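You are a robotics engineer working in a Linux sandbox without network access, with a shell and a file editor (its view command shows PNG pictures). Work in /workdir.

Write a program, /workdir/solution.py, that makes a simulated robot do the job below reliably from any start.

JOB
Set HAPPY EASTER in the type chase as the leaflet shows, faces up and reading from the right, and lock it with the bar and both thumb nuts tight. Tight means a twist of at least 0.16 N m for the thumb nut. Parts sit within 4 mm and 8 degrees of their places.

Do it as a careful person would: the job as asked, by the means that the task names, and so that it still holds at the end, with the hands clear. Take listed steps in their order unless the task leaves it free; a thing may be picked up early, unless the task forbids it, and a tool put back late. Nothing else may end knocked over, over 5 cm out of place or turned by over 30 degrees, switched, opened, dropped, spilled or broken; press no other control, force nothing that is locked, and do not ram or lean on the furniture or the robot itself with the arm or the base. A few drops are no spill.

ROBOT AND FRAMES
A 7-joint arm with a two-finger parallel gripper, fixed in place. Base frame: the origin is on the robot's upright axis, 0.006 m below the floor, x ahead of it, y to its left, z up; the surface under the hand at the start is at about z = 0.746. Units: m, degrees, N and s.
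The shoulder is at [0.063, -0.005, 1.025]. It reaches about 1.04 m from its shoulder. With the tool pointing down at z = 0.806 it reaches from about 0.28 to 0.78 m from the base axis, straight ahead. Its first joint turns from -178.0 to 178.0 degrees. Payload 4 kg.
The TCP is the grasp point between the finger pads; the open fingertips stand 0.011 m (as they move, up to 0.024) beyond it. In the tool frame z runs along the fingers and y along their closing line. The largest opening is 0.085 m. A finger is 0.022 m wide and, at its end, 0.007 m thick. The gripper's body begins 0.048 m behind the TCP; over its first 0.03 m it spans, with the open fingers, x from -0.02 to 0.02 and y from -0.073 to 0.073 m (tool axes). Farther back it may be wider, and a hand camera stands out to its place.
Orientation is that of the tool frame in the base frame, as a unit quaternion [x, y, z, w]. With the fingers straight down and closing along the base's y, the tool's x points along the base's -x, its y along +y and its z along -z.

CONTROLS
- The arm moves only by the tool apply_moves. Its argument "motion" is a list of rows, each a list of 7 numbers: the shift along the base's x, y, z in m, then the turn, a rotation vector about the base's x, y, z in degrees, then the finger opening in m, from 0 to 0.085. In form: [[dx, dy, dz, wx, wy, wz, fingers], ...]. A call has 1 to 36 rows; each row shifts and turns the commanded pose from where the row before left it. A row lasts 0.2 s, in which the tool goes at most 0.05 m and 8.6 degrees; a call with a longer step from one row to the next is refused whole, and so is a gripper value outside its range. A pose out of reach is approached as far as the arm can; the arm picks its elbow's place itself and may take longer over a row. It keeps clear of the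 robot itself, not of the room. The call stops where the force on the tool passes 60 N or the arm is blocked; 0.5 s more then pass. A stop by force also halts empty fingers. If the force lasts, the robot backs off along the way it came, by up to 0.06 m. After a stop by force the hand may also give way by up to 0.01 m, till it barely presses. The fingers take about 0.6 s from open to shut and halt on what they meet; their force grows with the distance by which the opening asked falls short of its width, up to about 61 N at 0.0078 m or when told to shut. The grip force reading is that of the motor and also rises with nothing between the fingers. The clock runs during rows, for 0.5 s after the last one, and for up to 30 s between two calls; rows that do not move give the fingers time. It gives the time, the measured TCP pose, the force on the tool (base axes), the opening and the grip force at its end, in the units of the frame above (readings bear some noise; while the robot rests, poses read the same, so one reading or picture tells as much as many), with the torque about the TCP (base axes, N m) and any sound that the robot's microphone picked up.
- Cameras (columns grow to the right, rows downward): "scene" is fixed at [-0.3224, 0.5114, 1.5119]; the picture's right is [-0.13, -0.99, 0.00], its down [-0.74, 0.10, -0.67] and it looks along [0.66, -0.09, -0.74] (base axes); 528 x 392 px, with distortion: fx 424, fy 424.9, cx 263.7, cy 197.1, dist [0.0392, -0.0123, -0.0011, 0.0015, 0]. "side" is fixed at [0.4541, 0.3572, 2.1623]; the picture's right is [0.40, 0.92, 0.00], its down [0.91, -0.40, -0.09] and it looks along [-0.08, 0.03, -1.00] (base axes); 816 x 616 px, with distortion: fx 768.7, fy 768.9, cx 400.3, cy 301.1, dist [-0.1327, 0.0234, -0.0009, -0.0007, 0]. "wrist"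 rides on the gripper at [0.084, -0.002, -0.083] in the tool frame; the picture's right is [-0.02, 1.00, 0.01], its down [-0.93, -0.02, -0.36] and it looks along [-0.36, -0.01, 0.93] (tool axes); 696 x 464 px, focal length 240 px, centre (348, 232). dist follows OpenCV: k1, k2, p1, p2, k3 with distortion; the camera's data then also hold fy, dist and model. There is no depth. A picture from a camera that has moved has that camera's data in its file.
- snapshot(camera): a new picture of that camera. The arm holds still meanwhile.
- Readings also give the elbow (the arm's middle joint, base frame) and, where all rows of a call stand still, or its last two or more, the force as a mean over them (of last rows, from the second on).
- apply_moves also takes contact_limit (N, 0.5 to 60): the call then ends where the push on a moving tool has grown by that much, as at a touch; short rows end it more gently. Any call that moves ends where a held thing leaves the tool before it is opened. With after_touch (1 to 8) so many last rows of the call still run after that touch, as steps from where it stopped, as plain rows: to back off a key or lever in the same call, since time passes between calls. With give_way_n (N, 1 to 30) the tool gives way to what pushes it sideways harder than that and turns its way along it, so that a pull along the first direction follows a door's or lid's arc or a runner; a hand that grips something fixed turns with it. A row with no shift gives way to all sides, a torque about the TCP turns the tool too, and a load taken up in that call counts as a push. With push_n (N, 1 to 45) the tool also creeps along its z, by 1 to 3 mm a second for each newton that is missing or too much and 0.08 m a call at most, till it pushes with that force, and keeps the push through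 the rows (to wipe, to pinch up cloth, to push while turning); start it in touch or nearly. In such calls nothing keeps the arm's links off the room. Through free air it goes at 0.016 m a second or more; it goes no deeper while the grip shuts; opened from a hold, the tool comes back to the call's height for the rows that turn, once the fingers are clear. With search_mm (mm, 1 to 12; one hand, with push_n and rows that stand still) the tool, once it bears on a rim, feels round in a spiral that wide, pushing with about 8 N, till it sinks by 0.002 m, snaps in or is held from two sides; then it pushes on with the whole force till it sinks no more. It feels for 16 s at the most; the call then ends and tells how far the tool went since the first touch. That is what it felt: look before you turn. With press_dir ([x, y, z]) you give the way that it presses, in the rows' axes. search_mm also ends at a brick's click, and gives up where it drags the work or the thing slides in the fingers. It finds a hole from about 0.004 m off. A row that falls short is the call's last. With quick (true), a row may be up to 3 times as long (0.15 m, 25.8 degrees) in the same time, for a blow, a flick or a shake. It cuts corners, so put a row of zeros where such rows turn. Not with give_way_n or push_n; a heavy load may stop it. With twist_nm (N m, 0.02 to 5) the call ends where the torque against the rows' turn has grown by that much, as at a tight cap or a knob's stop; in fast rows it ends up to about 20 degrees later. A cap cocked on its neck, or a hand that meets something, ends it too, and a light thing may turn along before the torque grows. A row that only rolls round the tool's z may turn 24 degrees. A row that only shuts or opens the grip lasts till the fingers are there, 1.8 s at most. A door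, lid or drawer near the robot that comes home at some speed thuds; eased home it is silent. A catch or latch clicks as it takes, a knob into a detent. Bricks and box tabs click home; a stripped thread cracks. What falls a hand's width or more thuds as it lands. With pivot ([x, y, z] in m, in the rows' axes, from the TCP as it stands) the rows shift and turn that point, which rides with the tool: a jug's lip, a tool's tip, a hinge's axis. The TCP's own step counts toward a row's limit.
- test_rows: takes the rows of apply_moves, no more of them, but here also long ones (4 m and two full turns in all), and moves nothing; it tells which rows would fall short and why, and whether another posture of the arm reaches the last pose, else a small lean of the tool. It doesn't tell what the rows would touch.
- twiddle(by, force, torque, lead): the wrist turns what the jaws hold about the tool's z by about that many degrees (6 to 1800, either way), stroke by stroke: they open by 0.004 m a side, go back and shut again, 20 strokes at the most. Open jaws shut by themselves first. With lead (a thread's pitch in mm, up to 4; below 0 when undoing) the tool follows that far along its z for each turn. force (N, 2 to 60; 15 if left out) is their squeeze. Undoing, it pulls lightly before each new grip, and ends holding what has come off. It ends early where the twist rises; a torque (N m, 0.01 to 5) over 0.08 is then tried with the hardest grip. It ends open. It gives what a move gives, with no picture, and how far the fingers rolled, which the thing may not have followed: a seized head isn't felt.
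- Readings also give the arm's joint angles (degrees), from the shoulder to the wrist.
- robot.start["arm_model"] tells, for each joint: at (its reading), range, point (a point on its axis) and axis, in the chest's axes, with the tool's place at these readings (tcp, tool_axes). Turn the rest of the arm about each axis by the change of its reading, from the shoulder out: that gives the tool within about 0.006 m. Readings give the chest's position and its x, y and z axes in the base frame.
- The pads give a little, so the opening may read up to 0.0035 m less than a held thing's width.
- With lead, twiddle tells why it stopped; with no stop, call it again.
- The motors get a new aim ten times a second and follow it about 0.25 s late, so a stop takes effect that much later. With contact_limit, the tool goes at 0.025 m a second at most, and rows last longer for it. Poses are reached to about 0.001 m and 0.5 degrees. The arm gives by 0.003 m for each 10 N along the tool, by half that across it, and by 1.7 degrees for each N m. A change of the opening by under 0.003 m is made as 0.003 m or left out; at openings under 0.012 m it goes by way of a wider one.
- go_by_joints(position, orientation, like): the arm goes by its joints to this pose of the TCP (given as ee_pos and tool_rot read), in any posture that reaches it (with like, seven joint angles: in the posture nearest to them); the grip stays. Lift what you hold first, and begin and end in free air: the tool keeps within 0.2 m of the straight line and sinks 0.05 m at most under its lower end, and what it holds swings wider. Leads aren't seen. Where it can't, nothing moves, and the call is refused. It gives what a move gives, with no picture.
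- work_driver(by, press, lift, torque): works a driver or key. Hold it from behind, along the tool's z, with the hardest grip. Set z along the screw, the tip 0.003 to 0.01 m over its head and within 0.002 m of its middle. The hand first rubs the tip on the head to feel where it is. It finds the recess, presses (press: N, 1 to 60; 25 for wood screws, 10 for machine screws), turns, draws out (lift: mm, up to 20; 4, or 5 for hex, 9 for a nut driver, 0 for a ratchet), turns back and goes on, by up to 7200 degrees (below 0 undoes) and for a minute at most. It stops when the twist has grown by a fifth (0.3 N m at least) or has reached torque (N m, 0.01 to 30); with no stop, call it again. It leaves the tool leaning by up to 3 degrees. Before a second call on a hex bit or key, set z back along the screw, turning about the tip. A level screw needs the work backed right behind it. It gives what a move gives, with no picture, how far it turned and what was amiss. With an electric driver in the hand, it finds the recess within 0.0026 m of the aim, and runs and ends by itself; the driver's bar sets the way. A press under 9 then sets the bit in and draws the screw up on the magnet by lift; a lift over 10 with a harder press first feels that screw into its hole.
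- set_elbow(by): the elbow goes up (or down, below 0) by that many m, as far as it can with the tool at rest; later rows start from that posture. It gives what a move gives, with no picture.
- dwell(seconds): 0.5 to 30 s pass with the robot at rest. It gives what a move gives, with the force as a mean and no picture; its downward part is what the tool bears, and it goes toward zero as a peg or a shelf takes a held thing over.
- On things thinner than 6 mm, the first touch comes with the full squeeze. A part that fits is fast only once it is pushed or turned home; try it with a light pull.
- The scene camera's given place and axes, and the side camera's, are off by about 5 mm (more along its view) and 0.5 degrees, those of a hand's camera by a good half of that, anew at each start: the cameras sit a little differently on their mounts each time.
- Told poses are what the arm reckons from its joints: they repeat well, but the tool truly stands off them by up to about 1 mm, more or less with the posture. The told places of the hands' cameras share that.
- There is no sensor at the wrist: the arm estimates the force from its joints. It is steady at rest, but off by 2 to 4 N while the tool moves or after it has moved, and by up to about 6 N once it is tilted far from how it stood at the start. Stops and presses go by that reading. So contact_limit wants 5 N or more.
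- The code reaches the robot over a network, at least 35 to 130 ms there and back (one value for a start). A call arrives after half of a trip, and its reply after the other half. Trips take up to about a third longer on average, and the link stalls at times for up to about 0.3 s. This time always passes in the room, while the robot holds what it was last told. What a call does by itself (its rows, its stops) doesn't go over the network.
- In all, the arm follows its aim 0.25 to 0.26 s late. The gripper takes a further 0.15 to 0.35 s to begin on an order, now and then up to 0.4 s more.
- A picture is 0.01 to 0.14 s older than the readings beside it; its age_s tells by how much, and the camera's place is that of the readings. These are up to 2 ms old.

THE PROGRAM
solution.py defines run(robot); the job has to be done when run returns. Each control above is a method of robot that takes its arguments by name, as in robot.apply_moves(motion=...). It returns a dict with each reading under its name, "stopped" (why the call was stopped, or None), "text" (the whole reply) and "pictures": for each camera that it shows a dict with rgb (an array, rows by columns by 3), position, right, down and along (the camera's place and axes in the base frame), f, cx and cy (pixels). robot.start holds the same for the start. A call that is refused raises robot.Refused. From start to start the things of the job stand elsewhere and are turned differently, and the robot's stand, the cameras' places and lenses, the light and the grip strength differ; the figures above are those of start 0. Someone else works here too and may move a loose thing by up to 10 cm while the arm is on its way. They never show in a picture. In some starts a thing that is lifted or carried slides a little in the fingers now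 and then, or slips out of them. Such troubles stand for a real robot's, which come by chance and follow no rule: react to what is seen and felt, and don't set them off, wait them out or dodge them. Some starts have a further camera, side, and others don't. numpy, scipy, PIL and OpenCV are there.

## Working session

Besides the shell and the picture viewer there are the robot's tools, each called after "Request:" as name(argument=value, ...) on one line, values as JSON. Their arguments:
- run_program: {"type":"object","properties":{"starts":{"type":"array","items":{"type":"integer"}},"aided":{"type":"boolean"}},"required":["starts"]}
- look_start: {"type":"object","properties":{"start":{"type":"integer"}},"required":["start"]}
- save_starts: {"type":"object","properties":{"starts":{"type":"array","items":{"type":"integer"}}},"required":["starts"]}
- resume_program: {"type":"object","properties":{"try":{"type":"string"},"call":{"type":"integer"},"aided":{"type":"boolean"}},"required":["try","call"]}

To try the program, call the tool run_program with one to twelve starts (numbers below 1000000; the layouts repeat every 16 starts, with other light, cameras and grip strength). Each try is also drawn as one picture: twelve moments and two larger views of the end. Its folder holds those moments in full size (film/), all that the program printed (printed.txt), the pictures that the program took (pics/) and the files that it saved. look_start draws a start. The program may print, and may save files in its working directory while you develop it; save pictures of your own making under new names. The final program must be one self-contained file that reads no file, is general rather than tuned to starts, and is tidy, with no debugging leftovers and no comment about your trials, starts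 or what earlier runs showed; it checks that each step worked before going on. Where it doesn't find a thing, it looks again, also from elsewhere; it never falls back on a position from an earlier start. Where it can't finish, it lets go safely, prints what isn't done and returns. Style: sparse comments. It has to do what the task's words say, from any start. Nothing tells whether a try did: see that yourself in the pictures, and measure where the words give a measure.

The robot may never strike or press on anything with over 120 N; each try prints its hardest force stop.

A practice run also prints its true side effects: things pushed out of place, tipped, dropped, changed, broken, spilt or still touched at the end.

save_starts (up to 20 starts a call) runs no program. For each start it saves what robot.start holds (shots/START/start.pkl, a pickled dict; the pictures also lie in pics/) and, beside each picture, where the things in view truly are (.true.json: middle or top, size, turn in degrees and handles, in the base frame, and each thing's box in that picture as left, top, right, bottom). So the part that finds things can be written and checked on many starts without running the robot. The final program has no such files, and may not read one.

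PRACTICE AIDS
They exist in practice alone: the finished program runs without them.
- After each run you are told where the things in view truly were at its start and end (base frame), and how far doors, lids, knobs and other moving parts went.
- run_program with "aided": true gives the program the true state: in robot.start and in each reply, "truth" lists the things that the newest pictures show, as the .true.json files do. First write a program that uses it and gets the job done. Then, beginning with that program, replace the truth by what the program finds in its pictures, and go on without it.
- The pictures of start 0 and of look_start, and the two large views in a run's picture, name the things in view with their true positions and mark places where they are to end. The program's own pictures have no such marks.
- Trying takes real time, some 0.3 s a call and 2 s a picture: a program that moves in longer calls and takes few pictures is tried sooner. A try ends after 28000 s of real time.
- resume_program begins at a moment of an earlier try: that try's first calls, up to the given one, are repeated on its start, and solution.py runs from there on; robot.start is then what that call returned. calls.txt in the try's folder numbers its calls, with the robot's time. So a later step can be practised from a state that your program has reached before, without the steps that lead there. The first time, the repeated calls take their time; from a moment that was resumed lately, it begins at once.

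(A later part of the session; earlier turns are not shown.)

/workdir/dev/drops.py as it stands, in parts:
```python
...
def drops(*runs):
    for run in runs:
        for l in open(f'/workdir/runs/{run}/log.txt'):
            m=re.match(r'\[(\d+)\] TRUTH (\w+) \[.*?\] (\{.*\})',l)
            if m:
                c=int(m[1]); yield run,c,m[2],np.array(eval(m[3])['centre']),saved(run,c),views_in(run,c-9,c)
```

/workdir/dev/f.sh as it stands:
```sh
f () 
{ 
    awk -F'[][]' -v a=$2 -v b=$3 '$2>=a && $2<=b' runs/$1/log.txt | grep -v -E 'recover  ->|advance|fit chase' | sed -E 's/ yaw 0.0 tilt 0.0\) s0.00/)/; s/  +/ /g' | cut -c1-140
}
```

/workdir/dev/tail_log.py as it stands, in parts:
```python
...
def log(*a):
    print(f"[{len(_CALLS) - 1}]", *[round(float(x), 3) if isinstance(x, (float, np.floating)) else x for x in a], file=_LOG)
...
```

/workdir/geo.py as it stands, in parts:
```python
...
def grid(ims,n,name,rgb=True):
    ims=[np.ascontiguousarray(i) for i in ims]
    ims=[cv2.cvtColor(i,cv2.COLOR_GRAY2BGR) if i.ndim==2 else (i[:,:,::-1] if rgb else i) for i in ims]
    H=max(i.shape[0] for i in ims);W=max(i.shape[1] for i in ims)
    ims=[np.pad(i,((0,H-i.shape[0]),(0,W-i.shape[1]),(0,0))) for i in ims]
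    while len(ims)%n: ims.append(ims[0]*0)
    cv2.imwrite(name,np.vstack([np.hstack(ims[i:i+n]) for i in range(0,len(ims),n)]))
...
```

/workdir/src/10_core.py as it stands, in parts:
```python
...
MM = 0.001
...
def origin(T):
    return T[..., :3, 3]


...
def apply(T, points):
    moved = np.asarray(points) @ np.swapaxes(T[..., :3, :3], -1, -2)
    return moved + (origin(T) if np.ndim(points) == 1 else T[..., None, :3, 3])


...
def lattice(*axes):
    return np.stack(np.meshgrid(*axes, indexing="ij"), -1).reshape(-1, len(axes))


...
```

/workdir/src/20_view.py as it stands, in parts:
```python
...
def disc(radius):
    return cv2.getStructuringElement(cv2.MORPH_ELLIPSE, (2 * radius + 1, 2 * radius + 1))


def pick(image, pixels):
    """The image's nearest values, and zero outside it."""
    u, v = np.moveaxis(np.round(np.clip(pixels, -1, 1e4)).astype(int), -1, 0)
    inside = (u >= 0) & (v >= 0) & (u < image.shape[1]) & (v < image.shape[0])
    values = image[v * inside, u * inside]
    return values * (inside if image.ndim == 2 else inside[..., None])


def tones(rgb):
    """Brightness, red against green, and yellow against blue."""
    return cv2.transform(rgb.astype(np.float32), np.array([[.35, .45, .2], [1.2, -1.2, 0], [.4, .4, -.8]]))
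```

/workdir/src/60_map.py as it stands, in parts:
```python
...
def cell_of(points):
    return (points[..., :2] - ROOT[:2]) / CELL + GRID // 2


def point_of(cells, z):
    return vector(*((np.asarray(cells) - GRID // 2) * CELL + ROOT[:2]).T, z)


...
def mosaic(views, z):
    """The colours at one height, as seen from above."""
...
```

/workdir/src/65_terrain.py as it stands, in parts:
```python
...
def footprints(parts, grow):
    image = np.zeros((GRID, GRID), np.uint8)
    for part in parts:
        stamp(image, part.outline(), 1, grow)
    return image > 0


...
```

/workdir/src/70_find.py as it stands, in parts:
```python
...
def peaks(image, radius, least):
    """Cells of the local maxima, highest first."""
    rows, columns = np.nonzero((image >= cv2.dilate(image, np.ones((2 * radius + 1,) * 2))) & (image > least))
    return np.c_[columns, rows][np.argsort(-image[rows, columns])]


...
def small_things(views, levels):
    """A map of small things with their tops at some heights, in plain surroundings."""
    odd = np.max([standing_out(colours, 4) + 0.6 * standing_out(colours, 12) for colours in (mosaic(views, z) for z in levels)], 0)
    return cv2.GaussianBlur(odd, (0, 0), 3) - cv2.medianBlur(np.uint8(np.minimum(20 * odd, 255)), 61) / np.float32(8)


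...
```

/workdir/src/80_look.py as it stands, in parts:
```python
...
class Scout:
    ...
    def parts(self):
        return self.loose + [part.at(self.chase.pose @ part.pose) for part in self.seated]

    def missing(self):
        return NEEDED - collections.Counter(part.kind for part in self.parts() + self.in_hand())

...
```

View /workdir/v/a.jpg

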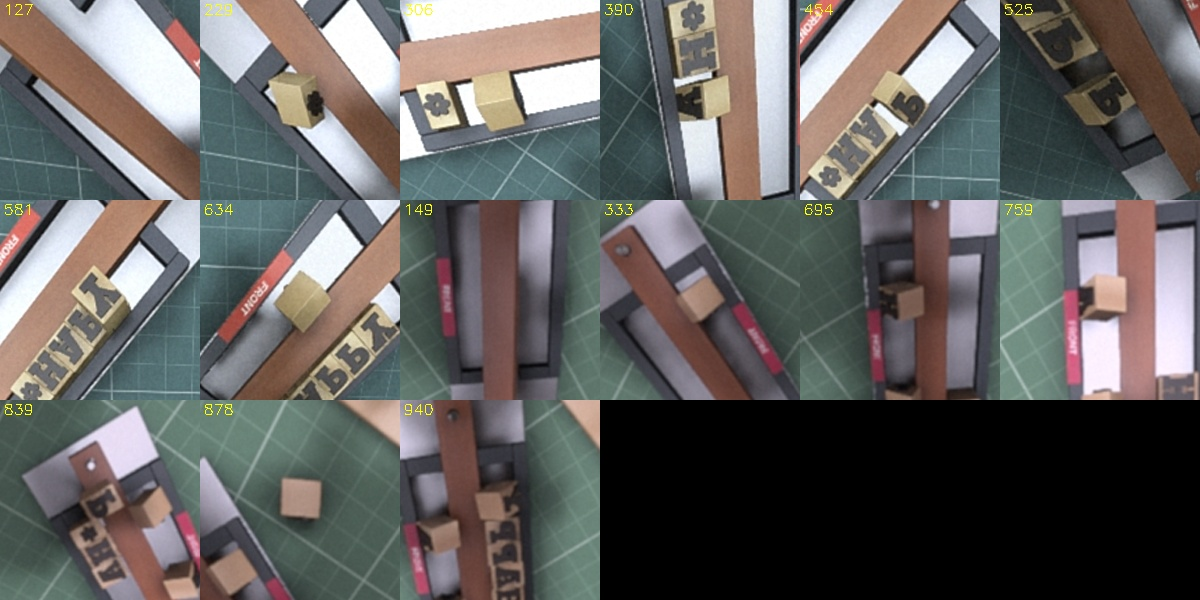

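```bash
cd /workdir && cat > /tmp/t.py <<'EOF'
import sys; sys.path.insert(0,'/workdir')
from dev.drops import *
for d in sorted(glob.glob('runs/02[023]_*')):
    C=pickle.load(open(d+'/calls.pkl','rb')); R=[c[2] for c in C[60:] if 'joint angles' in c[2]]
    J=np.array([r['joint angles'] for r in R]); E=np.array([r['elbow'] for r in R])
    print(d[5:],'j3',np.int32(np.percentile(J[:,2],[0,5,50,95,100])),'corr j7 %.2f'%np.corrcoef(J[:,2],J[:,6])[0,1],'j1max',int(J[:,0].max()),'elbow z min %.2f'%E[:,2].min())
for run,c,k,p,j,V in drops('023_start21'):
    if c==878:
        s=small_things(V,j.terrain.table+np.array([.021,.029])); u,v=np.int32(cell_of(p)); print(s[v-4:v+5,u-4:u+5].max(),j.terrain.rise[v,u],j.missing(),[(q.kind,round(float(q.tilt))) for q in j.loose],p)
EOF
python3 /tmp/t.py; . dev/f.sh; f 023_start21 868 882 | cut -c1-110
```

```text
020_start119 j3 [-41 -39  -1  37  46] corr j7 -0.98 j1max 70 elbow z min 1.18
020_start120 j3 [-45 -36  19  47  53] corr j7 -0.93 j1max 73 elbow z min 1.11
020_start121 j3 [-82 -74 -40   1  25] corr j7 -0.74 j1max 96 elbow z min 1.08
022_start123 j3 [-38 -25   0  43  57] corr j7 -0.93 j1max 59 elbow z min 1.14
022_start124 j3 [-49 -43  -3  49  56] corr j7 -0.92 j1max 57 elbow z min 1.11
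022_start125 j3 [-57 -50 -19  27  34] corr j7 -0.96 j1max 90 elbow z min 1.14
022_start126 j3 [-80 -73 -56  -2  11] corr j7 -0.96 j1max 88 elbow z min 0.99
022_start127 j3 [-57 -46  -8  31  40] corr j7 -0.88 j1max 83 elbow z min 1.14
022_start128 j3 [-92 -63 -19  15  25] corr j7 -0.79 j1max 91 elbow z min 0.91
023_start18 j3 [-72 -51  -8  45 144] corr j7 -0.50 j1max 149 elbow z min 1.05
023_start21 j3 [-43 -28   5  45  69] corr j7 -0.56 j1max 110 elbow z min 1.13
-0.28196383 0.0 Counter({'daisy': 1, 'P': 1}) [('nut', 0), ('nut', 0), ('T', 23), ('R', 0), ('E', 0), ('egg', 0), ('S', 0), ('Y', 0), ('E', 0), ('N', 0), ('B', 0), ('A', 57)] [0.545 0.149 0.744]
[868] !! recover it slipped out of the fingers
[878] TRUTH P [ 62. -83. 3.] {'name': 'letter p block', 'centre': [0.545, 0.149, 0.744], 'size': [0.017, 0.023
[878] search [540 85 750] 0.22 t=1663
[882] identify [440 200 750] False -> None 
[882] identify [406 172 750] False -> None 
[882] take_stock [540 85 750] 0.22 -> None ({'daisy': 1, 'P': 1}, ['N', 'B'])
[882] NOTFOUND P
```

```bash
cd /workdir && cat > /tmp/t.py <<'EOF'
import sys; sys.path.insert(0,'/workdir')
from dev.drops import *
def yellow_things(views, chase, hidden):
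    shades = tones(100 * np.log(mosaic(views, origin(chase.pose)[2] + 0.02) + 20))
    white = np.median(pick(shades, cell_of(apply(chase.pose, lattice((-105, -95, 95, 105), (-35, -27, 27, 35), [0]) * MM * chase.scale))), 0)
    _, red, yellow = np.moveaxis(shades - white, 2, 0)
    return cv2.GaussianBlur(np.float32(np.maximum(yellow - 1.3*abs(red - yellow / 4), 0) * ~hidden), (0, 0), 3)
ims=[]
for run,c,k,p,j,V in drops('023_start18','023_start21'):
    if k=='bar': continue
    hidden=footprints([q for q in j.parts() if q.kind!='bar'],1)|(cv2.dilate(j.terrain.boards,disc(4))>0)|~footprints([j.chase],40)
    s=yellow_things(V,j.chase,hidden); P=peaks(s,5,1)[:5]
    print(c,k,[(int(np.linalg.norm(point_of(q,0)[:2]-p[:2])/MM),int(pick(s,q))) for q in P])
    if c in(581,634,878):
        u,v=np.int32(cell_of(j.chase.centre)); ims+=[cv2.resize(cm(V,origin(j.chase.pose)[2]+.02,j.chase.centre,80),(200,200)),cv2.resize(np.dstack([np.uint8(np.clip(s*12,0,255))]*3)[v-80:v+80,u-80:u+80][::-1],(200,200))]
grid(ims,6,'v/a.jpg')
EOF
python3 /tmp/t.py
```

```text
229 daisy [(3, 13), (213, 13), (163, 4), (187, 4), (141, 2)]
306 H [(3, 14), (192, 11), (149, 5), (143, 3), (165, 3)]
390 A [(5, 11), (184, 10), (136, 4), (154, 3), (156, 2)]
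454 P [(5, 12), (161, 4), (158, 4), (168, 4), (122, 3)]
525 P [(6, 13), (139, 6), (105, 3), (107, 2), (184, 1)]
581 Y [(149, 16), (166, 4), (163, 3), (165, 3), (115, 2)]
634 daisy [(2, 15), (165, 6), (128, 4), (163, 3), (141, 2)]
333 daisy [(152, 2), (152, 2), (2, 1), (138, 1)]
695 H [(158, 4), (174, 3), (200, 3), (81, 1)]
759 A [(148, 3), (162, 3), (175, 1), (131, 1)]
839 P [(157, 3), (143, 2), (40, 1)]
878 P [(213, 3), (208, 3), (11, 2), (7, 2)]
940 Y [(191, 4), (198, 4), (222, 3), (210, 3), (70, 1)]
```

View /workdir/v/a.jpg

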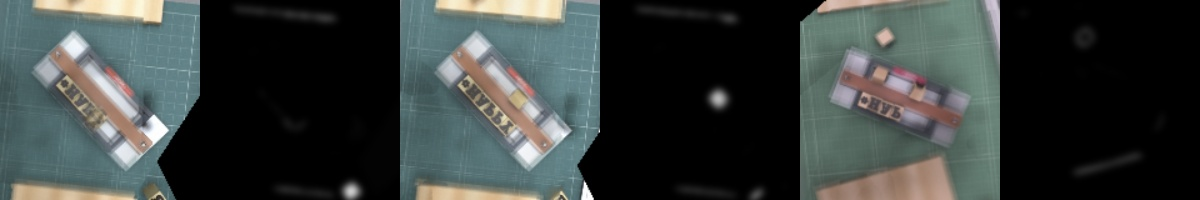

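```bash
cd /workdir && cat build.sh && wc -l src/*.py && ls dev runs | head -150
```

```text
#!/bin/bash
# usage: build.sh [dev tails...]
cd /workdir; cat src/*.py > solution.py
for t in "$@"; do cat dev/tail_$t.py >> solution.py; done
python3 -m py_compile solution.py && wc -l solution.py
  134 src/10_core.py
  137 src/20_view.py
  145 src/30_fit.py
  161 src/40_parts.py
  133 src/50_arm.py
   98 src/60_map.py
  103 src/65_terrain.py
  230 src/70_find.py
  251 src/80_look.py
  124 src/85_plan.py
  103 src/88_nut.py
  220 src/90_job.py
 1839 total
dev:
auto.pkl
cal2.pkl
ch.sh
clutter.py
drops.py
ed.py
f.sh
faces.py
fit.py
fitchase.py
fitstat.py
geofit.py
glyphs.py
ident.py
judge.py
knurl.py
nutfit.py
pads.py
pic.py
replay.py
s1.py
sbn.py
sol_022.py
sum.sh
t1.py
t10.py
t2.py
t3.py
t4.py
t5.py
t6.py
t7.py
t8.py
t9.py
tail_chaos.py
tail_exp1.py
tail_exp2.py
tail_exp3.py
tail_job.py
tail_log.py
tw.py
util.py

runs:
002_start0
004_start0
004_start10
004_start11
004_start14
004_start15
004_start2
004_start4
004_start5
004_start6
004_start7
004_start8
004_start9
005_start2
006_start2
007_start2
008_start2
009_start2
010_start2
011_start2
012_start2
013_start7
014_start16
014_start17
014_start18
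014_start19
014_start20
014_start21
014_start22
014_start24
015_start25
015_start26
015_start27
015_start28
015_start29
015_start30
015_start31
016_start16
016_start27
017_start18
017_start21
018_start18
018_start21
019_start103
019_start104
019_start105
019_start96
020_start119
020_start120
020_start121
021_start112
021_start121
022_start123
022_start124
022_start125
022_start126
022_start127
022_start128
023_start18
023_start21
```

```bash
cd /workdir && cat src/70_find.py
```

```text
# ---------------------------------------------------------------- finding parts in pictures

def peaks(image, radius, least):
    """Cells of the local maxima, highest first."""
    rows, columns = np.nonzero((image >= cv2.dilate(image, np.ones((2 * radius + 1,) * 2))) & (image > least))
    return np.c_[columns, rows][np.argsort(-image[rows, columns])]


def pattern_poses(image, pattern, z, count):
    """Where on a map a pattern of weights, given in mm, fits best."""
    cells = np.moveaxis(np.meshgrid(around(130, CELL / MM), around(130, CELL / MM)), 0, 2)
    best, turns = np.zeros((2, *image.shape), np.float32)
    for yaw in range(0, 180, 4):
        inside, outside = pattern(*np.moveaxis(abs(cells @ turn(Z, yaw)[:2, :2]), 2, 0))
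        score = cv2.filter2D(image, -1, inside / inside.sum() - outside / outside.sum())
        turns[score > best] = yaw
        best = np.maximum(best, score)
    return [shift(point_of(cell, z)) @ turn(Z, pick(turns, cell)) for cell in peaks(best, 6, 0.01)[:count]]


def views_on(point, views, count):
    seeing = [view for view in views if view.sees(point + corners(span(*[(-12, 12)] * 3))).all()]
    return sorted(seeing, key=lambda view: np.linalg.norm(view.eye - point))[:count]


def find_chase(views, table):
    def end_walls(x, y):
        return (abs(x - 68) < 7) & (y > 12) & (y < 36), (y < 36) & (x > 82) & (x < 106) | (y < 28) & (x < 56)

    colours = mosaic(views, table + 0.01)
    dark_strips = cv2.morphologyEx(np.log(colours[..., 1] + 30), cv2.MORPH_BLACKHAT, disc(6)) * (range_from(ROOT) < 0.85)
    for pose in pattern_poses(np.minimum(dark_strips, 0.4), end_walls, table + PLATE * MM, 12):
        near = views_on(origin(pose), views, 8)
        chase = Part("chase", pose, 1.0).fitted(near, [4, 4, 10, 0, 0, 3, 5], (6, 5, 4, 3, 2, 2))
        if chase.share > 0.52 and len(near) > 1:
            label = lattice(around(25, 2), [-42], [WALL_TOP]) * MM * chase.scale
            redness = tones(colours)[..., 1]
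            return max(chase, chase.turned(180), key=lambda way: pick(redness, cell_of(apply(way.pose, label))).sum())
    return None


def find_bar(views, table, scale):
    def pattern(x, y):
        return (x < 108 * scale) & (y < 9), (x < 128 * scale) & (y < 30) & ((y > 18) | (x > 117 * scale))

    colours = mosaic(views, table + 0.016)
    red_strips = cv2.morphologyEx(np.log((colours[..., 0] + 20) / (colours[..., 1] + 20)), cv2.MORPH_TOPHAT, disc(10))
    for pose in pattern_poses(np.minimum(red_strips, 0.15), pattern, table + 4 * MM, 4):
        near = views_on(origin(pose), views, 8)
        offsets = lattice(around(10, 2.5), around(8, 2), around(6, 3)) * MM @ pose[:3, :3].T
        if near:
            guesses = [Part("bar", pose @ turn(Z, yaw), scale).slid(near, offsets) for yaw in around(3, 1.5)]
            bar = best_of(guesses)[0].fitted(near, [4, 4, 4, 6, 4, 2], (6, 5, 4, 3, 2, 1.5))
            if bar.share > 0.66:
                return bar
    return None


def standing_out(colours, reach):
    """How much each place differs from every line through it."""
    layers, low, high = tones(100 * np.log(colours + 40)), -np.inf, np.inf
    for end in np.int32(np.round(circle(reach)[:12])):
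        line = cv2.line(0 * disc(reach), reach - end, reach + end, 1)
        low = np.maximum(low, cv2.morphologyEx(layers, cv2.MORPH_OPEN, line | line[::-1, ::-1]))
        high = np.minimum(high, cv2.morphologyEx(layers, cv2.MORPH_CLOSE, line | line[::-1, ::-1]))
    return np.sqrt(np.linalg.norm(high - low, axis=2))


def small_things(views, levels):
    """A map of small things with their tops at some heights, in plain surroundings."""
    odd = np.max([standing_out(colours, 4) + 0.6 * standing_out(colours, 12) for colours in (mosaic(views, z) for z in levels)], 0)
    return cv2.GaussianBlur(odd, (0, 0), 3) - cv2.medianBlur(np.uint8(np.minimum(20 * odd, 255)), 61) / np.float32(8)


@functools.lru_cache(None)
def face_templates():
    """Every face at every ten degrees in 1 mm pixels: its name, its pattern and its extent."""
    names, patterns, masks = list(itertools.product(FACES, range(0, 360, 10))), [], []
    for kind, yaw in names:
        def drawn(loops):
            canvas = np.zeros((31 * 8, 31 * 8), np.float32)
            cv2.fillPoly(canvas, [np.int32(loop @ turn(Z, -yaw)[:2, :2] * 8 + 124) for loop in loops], 1)
            return cv2.GaussianBlur(cv2.resize(canvas, (31, 31), interpolation=cv2.INTER_AREA), (0, 0), 0.6).ravel()

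        dark, mask = drawn(face_loops(kind)), drawn([rectangle(WIDTHS[kind] / 2, DEPTH / 2)]) > 0.5
        patterns.append(unit((dark[mask].mean() - dark) * mask))
        masks.append(mask)
    return names, np.float32(patterns).T, np.float32(masks).T


def face_guesses(middle, normal, view, scale):
    """Blocks whose face may be the one that looks along a normal near a point."""
    names, patterns, masks = face_templates()
    plane, steps = shift(middle + normal * 11 * MM) @ turning(Z, normal), np.array([0.96, 1.04, 1.12]) * scale * MM
    patches = [cv2.resize(view.rectified(view.rgb, plane, 2 * 55, step / 2), (55, 55), interpolation=cv2.INTER_AREA) for step in steps]
    patches = np.log(np.float32(patches)[..., 0] + 20)
    windows = np.lib.stride_tricks.sliding_window_view(patches - patches.mean(), (1, 31, 31)).reshape(-1, 31 * 31)
    spread = windows ** 2 @ masks - (windows @ masks) ** 2 / masks.sum(0)
    scores = windows @ patterns / np.sqrt(np.maximum(spread, 0) + 2)
    best = scores.max(0).reshape(len(FACES), -1)
    best = (best * (best >= np.roll(best, 1, 1)) * (best >= np.roll(best, -1, 1))).ravel()
    for i in np.argsort(-best)[:8]:
        zoom, row, column = np.unravel_index(scores[:, i].argmax(), (len(steps), 25, 25))
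        pose = plane @ shift(vector(column - 12, row - 12, 0) * steps[zoom] - TYPE_HIGH * MM * scale * Z) @ turn(Z, names[i][1])
        guess = Part(names[i][0], pose, scale)
        guess.share = best[i]
        yield guess, view


def face_likeness(block, view):
    """The part of the block's pattern of dark and light that the picture's colours bear out."""
    plane = block.pose @ scaled(block.scale) @ shift(0, 0, TYPE_HIGH * MM)
    eye = apply(inverse(plane), view.eye)
    relief = eye[:2] / max(eye[2], 0.02) * (TYPE_HIGH - SHOULDER)
    dark, extent = np.zeros((2, 360, 360), np.float32)
    for depth in np.linspace(0, 1, 6):
        cv2.fillPoly(dark, [np.int32((loop + relief * depth) * 10 + 180) for loop in face_loops(block.kind)], 1)
    cv2.fillPoly(extent, [np.int32((rectangle(WIDTHS[block.kind] / 2 - 0.5, 11.3) + relief) * 10 + 180)], 1)
    dark, extent = (cv2.resize(a, (120, 120), interpolation=cv2.INTER_AREA) for a in (dark, extent))
    inside = (extent > 0.5) & (view.rectified(view.free, plane, 120, 0.3 * MM) > 0)
    if inside.sum() < 1500:
        return 0.0
    wanted = cv2.GaussianBlur(dark, (0, 0), 0.6 * np.linalg.norm(eye) / view.f / (0.3 * MM))[inside]
    colours = view.rectified(view.rgb, plane, 120, 0.3 * MM)[inside] + 10.0
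    terms = np.c_[np.log(colours), colours / 100, np.ones(len(wanted))]
    left = wanted - terms @ np.linalg.lstsq(terms, wanted, rcond=None)[0]
    return (1 - left.var() / wanted.var()) * (np.cov(wanted, colours[:, 0])[0, 1] < 0)


def turned_round(block, view):
    """For a face that is nearly the same upside down: 0 if it stands as supposed, 1 if the other way round."""
    face = block.shape[1]
    place = block.pose @ scaled(block.scale) @ shift(0, 0, face.high)
    rim, out = np.pad([face.rim, face.along[:, ::-1] * [1, -1]], ((0, 0), (0, 0), (0, 1)))
    pixels = view.project(apply(place, rim))
    normals = view.project(apply(place, rim + out * MM)) - pixels
    offsets, strengths = nearest_edges(view.rgb, pixels, unit(normals), np.ones(len(rim), bool), 3)
    other = [cv2.pointPolygonTest(np.float32(-face_loops(block.kind)[0]), point / MM, True) for point in face.rim]
    terms = np.c_[other, out[:, :2], np.cross(rim, out)[:, 2], dot(rim, out), np.ones(len(rim))] * strengths[:, None]
    return np.linalg.lstsq(terms, offsets * strengths / np.linalg.norm(normals, axis=1), rcond=None)[0][0]


def facing(views, point, normal):
    """The views that see a face well, the best first."""
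    scores = [(dot(unit(view.eye - point), normal), np.linalg.norm(view.eye - point), view) for view in views]
    return [view for square, far, view in sorted(scores, key=lambda s: -s[0] ** 3 / s[1]) if square > 0.52]


def settled(part, views, others):
    """The part fitted once more, as lying level if it nearly does."""
    if swing(part.pose, part.levelled().pose) > 5:
        return part
    return part.levelled().fitted(views, [1, 1, 1, 0, 0, 2], (3, 2, 1.5), others)


def judged(guess, lean, views, others):
    """A block fitted from a guess, and rated by its edges and its face; spare ones may be of another size."""
    spread = [2, 2, 2, lean, lean, 6, 5 * (guess.kind not in NEEDED)]
    block = settled(guess.fitted(views, spread, (5, 4, 3, 2, 1.5), others), views, others)
    likeness = [face_likeness(block, view) for view in facing(views, block.centre, block.pose[:3, 2])[:2]]
    block.share = (block.share + 2 * np.mean(likeness or [0])) / 3
    return block


def read_block(middle, normals, views, scale, others):
    """Matches for a block near a point, with its face along one of some normals."""
    guesses = [guess for normal in normals for view in facing(views, middle, normal)[:1]
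               for guess in face_guesses(middle, normal, view, scale)]
    for guess, view in sorted(guesses, key=lambda g: -g[0].share)[:6 + len(normals) // 3]:
        sight = unit(apply(guess.pose, guess.size * Z) - view.eye)
        yield judged(guess.slid(views, np.outer(around(14, 1) * MM, sight)), 4 if len(normals) == 1 else 12, views, others)


def inked_side(body, views):
    """The side of a plain block that does not look like wood, if one is in sight."""
    seen = []
    for side, half in zip(body.sides(), np.tile(body.size / 2, 2)):
        for view in facing(views, body.centre, 1.5 * side)[:1]:
            patch = view.rectified(view.rgb, shift(body.centre + side * half) @ turning(Z, side), 12, 0.8 * MM)
            seen.append((np.percentile(np.log(patch + 8.0) @ [1.25, 0, -1], 30), side))
    seen.sort(key=lambda entry: entry[0])
    return seen[0][1] if len(seen) > 1 and seen[0][0] < seen[1][0] - 0.3 else None


def search_body(middle, bodies, spread, views, others):
    """The best match near a point among some plain bodies, each turned in its own way."""
    offsets = lattice(around(10, 2), around(10, 2), around(7.5, 2.5)) * MM
    small = [view.halved for view in views]
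    guesses = [body.at(shift(middle - body.centre) @ body.pose).slid(small, offsets) for body in bodies]
    return best_of([guess.fitted(views, spread, (6, 5, 4, 3, 2, 1.5), others) for guess in best_of(guesses, 6)])[0]


def read_nut(middle, views, scale, others):
    ways = [turn(X, 0), turn(X, 180), *(turn(Z, yaw) @ turn(X, tilt) for yaw in range(0, 360, 15) for tilt in (70, 90))]
    nut = search_body(middle, [Part("nut", way, scale) for way in ways], [2, 2, 2, 8, 8, 8], views, others)
    return settled(nut, views, others)


def read_plain_block(middle, views, scale, others, tilts=(0,)):
    """The best match for a block whose face is not in sight."""
    sizes = np.array([(DEPTH, SHOULDER, 18), (SHOULDER, 18, DEPTH), (18, DEPTH, TYPE_HIGH)]) / SIZES["block"] * scale
    bodies = [Part("block", way @ turn(X, tilt), size) for size in sizes for way in turn(Z, range(0, 180, 10)) for tilt in tilts]
    slack = 6 * (len(tilts) > 1)
    return settled(search_body(middle, bodies, [2, 2, 2, slack, slack, 6, 6, 6, 6], views, others), views, others)


def found_again(part, views, spread, others, axes=np.eye(4)):
    """The part fitted anew, or None if the pictures don't show it there."""
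    seen = part.fitted(views, spread, (6, 4, 3, 2, 1.5), others, axes)
    if part.size[0] > 0.1:
        along = seen.slid(views, np.outer(around(110, 1) * MM, seen.pose[:3, 0]))
        seen = best_of([seen, along.fitted(views, spread, (3, 2, 1.5), others, axes)])[0]
    showing = facing(views, seen.centre, seen.pose[:3, 2]) if part.kind in FACES else []
    likeness = max([face_likeness(seen, view) for view in showing] or [1])
    return seen if seen.share > 0.42 and likeness > 0.4 else None


def seen_in_hand(part, view):
    """Where a held part is now: about where it was, unless it has clearly slid between the pads."""
    sight, closing = unit(part.centre - view.eye), view.hand[:3, 1]
    across = unit(np.cross(closing, sight))
    offsets = lattice(around(12, 0.5), around(6, 3)) * MM @ [across, sight]
    guesses = [part.at(about(part.centre, turn(closing, angle)) @ part.pose).slid([view], offsets) for angle in around(40, 4)]
    still, *others = (guess.fitted([view], [1, 0.4, 0.4, 0.2, 2, 0.6], (4, 3, 2, 1.5), axes=view.hand)
                      for guess in [part, *best_of(guesses, 4)])
    slid = best_of(others)[0]
    change = abs(dot(slid.centre - still.centre, across)) / MM + swing(slid.pose, still.pose) / 6 + distance(slid.pose, still.pose) / (8 * MM)
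    return slid if change > 1.7 and slid.share > still.share + 0.1 else still
```

```bash
cd /workdir && cat src/80_look.py
```

```text
# ---------------------------------------------------------------- looking

SIGHT_LINES = np.array([Z] + [apply(turn(Z, side) @ turn(Y, slant), Z) for slant in (18, 36, 52) for side in range(0, 360, 40)])
SLANTS = angle_between(SIGHT_LINES, Z)
CLEAR = 0.038  # over the table: above any part that lies on a board
SURE, LIKELY = 0.74, 0.58


class Scout:
    """Moves the hand's camera about and keeps track of where things are.

    Loose parts have their poses in the base frame, seated ones in the chase's and the held one in the tool's.
    """

    def __init__(self, arm, azimuth):
        self.arm, self.azimuth = arm, azimuth
        self.terrain = self.chase = self.held = None
        self.loose, self.seated, self.views, self.doubts = [], [], [], []

    def in_hand(self):
        return [self.held.at(self.arm.pose @ self.held.pose)] if self.held else []

    def parts(self):
        return self.loose + [part.at(self.chase.pose @ part.pose) for part in self.seated]

    def missing(self):
        return NEEDED - collections.Counter(part.kind for part in self.parts() + self.in_hand())

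    def surplus(self):
        """Loose parts of kinds that turn up too often, so that one of them is misread."""
        extra = collections.Counter(part.kind for part in self.parts()) - (NEEDED | collections.Counter(list(FACES)))
        return [part for part in self.loose if extra[part.kind]]

    def unread(self):
        return [part for part in self.surplus() if part.kind == "block" or part.kind in FACES and part.tilt > 5]

    def airspace(self):
        heights = self.terrain.heights([self.chase, *self.parts()])
        return np.maximum(cv2.dilate(heights, disc(3)) + 4 * MM, self.terrain.table + CLEAR)

    def hand_and_load(self):
        extra = apply(self.held.pose, surface(self.held.box, 6 * MM)) if self.held else hand_points(self.arm.opening)[::3]
        return np.vstack([hand_points(self.arm.width), extra])

    def above(self, pose, least=0.0):
        """A hand pose raised till the hand and its load are clear of the parts."""
        return raised(pose, max(self.terrain.table + CLEAR + 2 * MM - apply(pose, self.hand_and_load())[:, 2].min(), least))

    def travel(self, pose):
        self.arm.go(route(self.arm.stance, to_stance(pose), self.airspace(), self.hand_and_load()), rest=2)

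    def overview(self, offset=0):
        """Pictures from two arcs high over the table."""
        arm, views, home = self.arm, [], (self.azimuth, 0.4, ROOT[2] + 0.12, 0, 3, 0)
        sweep = np.linspace(self.azimuth - 60 - offset, min(self.azimuth + 60 + offset, LEFTMOST), 11)
        arm.opening = OPEN
        if self.chase:
            self.travel(from_stance(home))
        else:
            with contextlib.suppress(Mishap):
                arm.glide(raised(arm.aim, home[2] - arm.stance[2]), 0.04)
        arm.square_up(home)
        for stance in ([(a, 0.35, ROOT[2] + 0.12, 0, 3, 0) for a in sweep]
                       + [(a, 0.5, ROOT[2] + 0.085, 0, 19, 0) for a in sweep[::-1]]):
            with contextlib.suppress(Mishap):
                arm.sweep(stance)
                views.append(arm.look())
        return views

    def look_at(self, target, line_cost, reach=0.14, width=0.03, twists=around(150, 30), leans=(0, 18, 34)):
        """A picture of a point from the handiest place; line_cost rates each of the SIGHT_LINES."""
        arm = self.arm
        twist, lean, line, far = lattice(twists, leans, np.arange(len(SIGHT_LINES)), (1, 1.25, 1.6, 2.1, 2.8)).T
        sight = SIGHT_LINES[np.int32(line)]
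        poses = from_stance(vector(bearing(target - ROOT), 0, 0, twist, lean, 0))
        poses[:, :3, 3] = target + sight * (reach * far)[:, None] - poses[:, :3, :3] @ origin(arm.mount)
        room = cv2.distanceTransform(np.pad(arm.sample.free, 1), cv2.DIST_L2, 3)
        room = pick(room, arm.sample.project(apply(inverse(poses @ arm.mount), target), np.eye(4)))
        cost = line_cost[np.int32(line)] + effort(arm.stance, to_stance(poses)) + 35 * far + abs(lean) / 10
        fit = reachable(poses) & (room > arm.sample.f * width / (reach * far)) & np.isfinite(cost)
        if not self.held:
            arm.opening = OPEN
        heights, points = cv2.dilate(self.airspace(), disc(4)) + 2 * MM, self.hand_and_load()
        for i in sorted(np.flatnonzero(fit), key=cost.__getitem__):
            beam = target + np.outer(np.linspace(0.04, reach * far[i], 20), sight[i])
            if (clearance(heights, poses[i:i + 1], points)[0] > 0
                    and np.all(beam[:, 2] > self.terrain.table + pick(self.terrain.rise, cell_of(beam)) - 0.02)):
                self.travel(poses[i])
                self.views.append(arm.look())
                return self.views[-1]
        raise Mishap("there is no place to look from")

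    def look_around(self, point):
        """Pictures of a point's surroundings from several sides."""
        self.views = []
        for side in turn(Z, bearing(point - ROOT) + np.arange(0, 360, 72))[:, :3, 0]:
            with contextlib.suppress(Mishap):
                self.look_at(point, angle_between(SIGHT_LINES, Z + side / 3), 0.24, 0.09)
        if not self.views:
            raise Mishap("there is no place to look from")
        return list(self.views)

    def survey(self):
        for offset in (0, 25, 12):
            views = self.overview(offset)
            self.terrain = Terrain(*measure_clutter(views))
            self.chase = find_chase(views, self.terrain.table)
            if self.chase and self.calibrate(views):
                self.take_stock(views, self.chase.centre, 0.8)
                self.terrain.map_ground(mosaic(views, self.terrain.table + 5 * MM), self.chase, self.loose)
                return
        raise Mishap("the chase was not found")

    def calibrate(self, views):
        """Find how the camera truly sits on the hand, from pictures of the chase with the hand turned every way."""
        def place(state, view):
            return nudged(chase.pose, state) @ scaled(chase.scale + state[6] / 100), view.told @ nudged(np.eye(4), state[7:])

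        chase, self.views = self.chase, []
        for twist, leans in ((0, (0, 15)), (75, (-28, -15)), (150, (0,)), (150, (25, 15)), (0, (-25, -15)),
                             (-75, (0,)), (-150, (-30, -15)), (-150, (0,))):
            with contextlib.suppress(Mishap):
                self.look_at(origin(chase.pose), abs(SLANTS - 25) / 3, 0.17, 0.045, twist + around(15, 15), leans)
        sightings = [(chase.shape, view, view.free, place) for view in self.views + views_on(chase.centre, views, 12)]
        state, share, _ = fit_edges(sightings, [4, 4, 8, 0.05, 0.05, 1, 2, 3, 3, 5, 0.3, 0.3, 0.3], (14, 10, 8, 6, 4, 3, 2, 2, 1.5))
        if share < 0.6:
            return False
        self.arm.correction = nudged(np.eye(4), state[7:])
        self.chase = Part("chase", nudged(chase.pose, state), float(np.mean(chase.scale)) + state[6] / 100).levelled()
        self.terrain.table = origin(self.chase.pose)[2] - PLATE * MM
        for view in self.views + views:
            view.correct(self.arm.correction)
        return True

    def see_chase(self, views, others=()):
        """Follow the chase; returns how well the pictures show it."""
        seen = found_again(self.chase, views, [3, 3, 0.3, 0, 0, 1], [*self.parts(), *self.in_hand(), *others])
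        if seen:
            self.chase = seen.at(raised(seen.pose, 0.3 * (self.terrain.table + PLATE * MM - origin(seen.pose)[2])))
        return seen.share if seen else 0

    def find_chase_again(self):
        """Look for the chase all round its last place; returns the pictures."""
        last, views = self.chase, self.look_around(self.chase.centre)
        if self.see_chase(views) > 0.65:
            return views
        offsets, small = lattice(around(114, 3), around(114, 3), [0]) * MM, [view.halved for view in views[::2]]
        self.chase = best_of(last.turned(yaw).slid(small, offsets) for yaw in around(45, 3))[0]
        if not self.see_chase(views):
            self.chase = last
            raise Mishap("the chase is out of sight")
        return views

    def examine(self, middle, thorough=True):
        """Look closely at a place, and add the part that lies there to the loose ones."""
        part = self.identify(middle, thorough)
        if part is None or any(np.linalg.norm(part.centre - other.centre) < 12 * MM for other in self.parts()):
            return False
        if part.kind == "S" and part.tilt < 5:
            views = [self.look_at(part.centre, 3 * SLANTS, 0.1, 0.02, side * np.arange(20, 160, 20), (-20, 0, 18, 34))
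                     for side in (1, -1)]
            if np.mean([turned_round(part.fitted([view], [1, 1, 0, 0, 0, 1]), view) for view in views]) > 0.5:
                part = part.turned(180)
        self.loose.append(part)
        self.terrain.account_for(part)
        return True

    def identify(self, middle, thorough):
        found = []
        for matches in self.matches(middle, thorough):
            found = best_of([*found, *(part for part in matches if self.terrain.bears(part))])
            if found and found[0].share > SURE:
                break
        return found[0] if found and found[0].share > (LIKELY if thorough else SURE) else None

    def matches(self, middle, thorough):
        """What may lie at a place, in batches that take ever more looking."""
        views = [view for view in views_on(middle, self.views, 3) if np.linalg.norm(view.eye - middle) < 0.19]
        if all(angle_between(view.eye - middle, Z) > 28 for view in views):
            views.append(self.look_at(middle, SLANTS / 2, 0.125))
        if all(angle_between(view.eye - middle, views[-1].eye - middle) < 20 for view in views):
            views.append(self.look_at(middle, 2 * np.maximum(33 - angle_between(SIGHT_LINES, views[-1].eye - middle), 0)))
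        known = (views, self.chase.scale, self.parts())
        yield read_block(middle, [Z], *known)
        yield [read_nut(middle, *known), *read_block(middle, SIGHT_LINES[1:], *known)]
        body = read_plain_block(middle, *known)
        if body.share < LIKELY and not thorough:
            return
        middle = body.centre if body.share > LIKELY else middle
        for side in sorted(body.sides()[[0, 1, 3, 4]], key=lambda side: -dot(side, views[-1].eye - middle)):
            if not facing(views, middle, side * 0.8):
                with contextlib.suppress(Mishap):
                    slant = angle_between(SIGHT_LINES, side)
                    views.append(self.look_at(middle, np.where(slant < 56, slant, np.inf), leans=(-20, 0, 18, 34)))
            yield read_block(middle, [side, unit(side + Z / 2)], *known)
        body = read_plain_block(middle, *known, tilts=around(45, 15))
        sides, face = sorted(body.sides(), key=lambda side: -side[2]), inked_side(body, views)
        yield [read_nut(middle, *known), *read_block(body.centre, sides, *known)]
        if face is None:
            unseen = [side for side in sides if not facing(views, body.centre, side)]
            yield [body.facing_along(sides[-1] if len(unseen) == 1 else sides[0])]
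        elif body.share > LIKELY:
            body = body.facing_along(face)
            yield [judged(Part(kind, body.pose @ way, self.chase.scale), 2, views, self.parts())
                   for kind in FACES for way in turn(Z, range(0, 360, 90))]
            yield [body]

    def take_stock(self, views, centre, reach):
        """Examine what stands out in some pictures round a point, and fainter marks while parts are missing."""
        terrain = self.terrain
        if self.missing()["bar"] and (bar := find_bar(views, terrain.table, self.chase.scale)):
            self.loose.append(bar)
            terrain.account_for(bar)
        strength = small_things(views, terrain.table + np.array([0.021, 0.029]))
        strength *= np.clip(2.3 * (1 - range_from(centre) / reach), 0, 1) * (1 - 0.5 * footprints([self.chase], 3))
        strength[(cv2.medianBlur(np.uint8(terrain.rise > 0), 31) > 0) | (range_from(ROOT) > 0.93)] = 0
        cells = peaks(strength, 6, 0.7)
        cells = cells[~pick(footprints(self.parts(), 3), cells)]
        clear = min(np.sum(pick(strength, cells) > 1.8), self.missing().total() + 2)
        spots = point_of(cells[:clear + 6], terrain.table + 0.015)
        spots[:clear] = spots[np.argsort(bearing(spots[:clear] - ROOT))]
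        for i, spot in enumerate(spots):
            if (i < clear or self.missing()) and not pick(footprints(self.parts(), 3), cell_of(spot)):
                with contextlib.suppress(Mishap):
                    self.examine(spot, i < clear)

    def search(self, views, centre, reach):
        """Forget the loose parts that are no longer where they were, and take stock again."""
        for part in [part for part in self.loose if np.linalg.norm(part.centre - centre) < reach]:
            near = views_on(part.centre, views, 4)
            others = [other for other in self.parts() if other is not part]
            if near and part.fitted(near, [1, 1, 1, 1, 1, 2], (3, 2, 1.5), others).share < 0.45:
                self.loose.remove(part)
        self.take_stock(views, centre, reach)

    def find(self, kind):
        """The loose parts of a kind or, if a new search finds none, the blocks that could not be read."""
        while self.doubts:
            point = np.r_[self.doubts.pop()[:2], self.terrain.table + 0.015]
            self.search(self.look_around(point), point, 0.22)
        for again in (False, True):
            if again:
                views, surplus = self.overview(), self.surplus()
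                self.views, self.loose = [], [part for part in self.loose if part not in surplus]
                self.search(views, self.chase.centre, 0.9)
            found = [part for part in self.loose if part.kind == kind] or self.unread() * (again and kind in FACES)
            if found:
                return sorted(found, key=lambda part: np.linalg.norm(part.centre - self.chase.centre))
        raise Mishap("it was not found")
```

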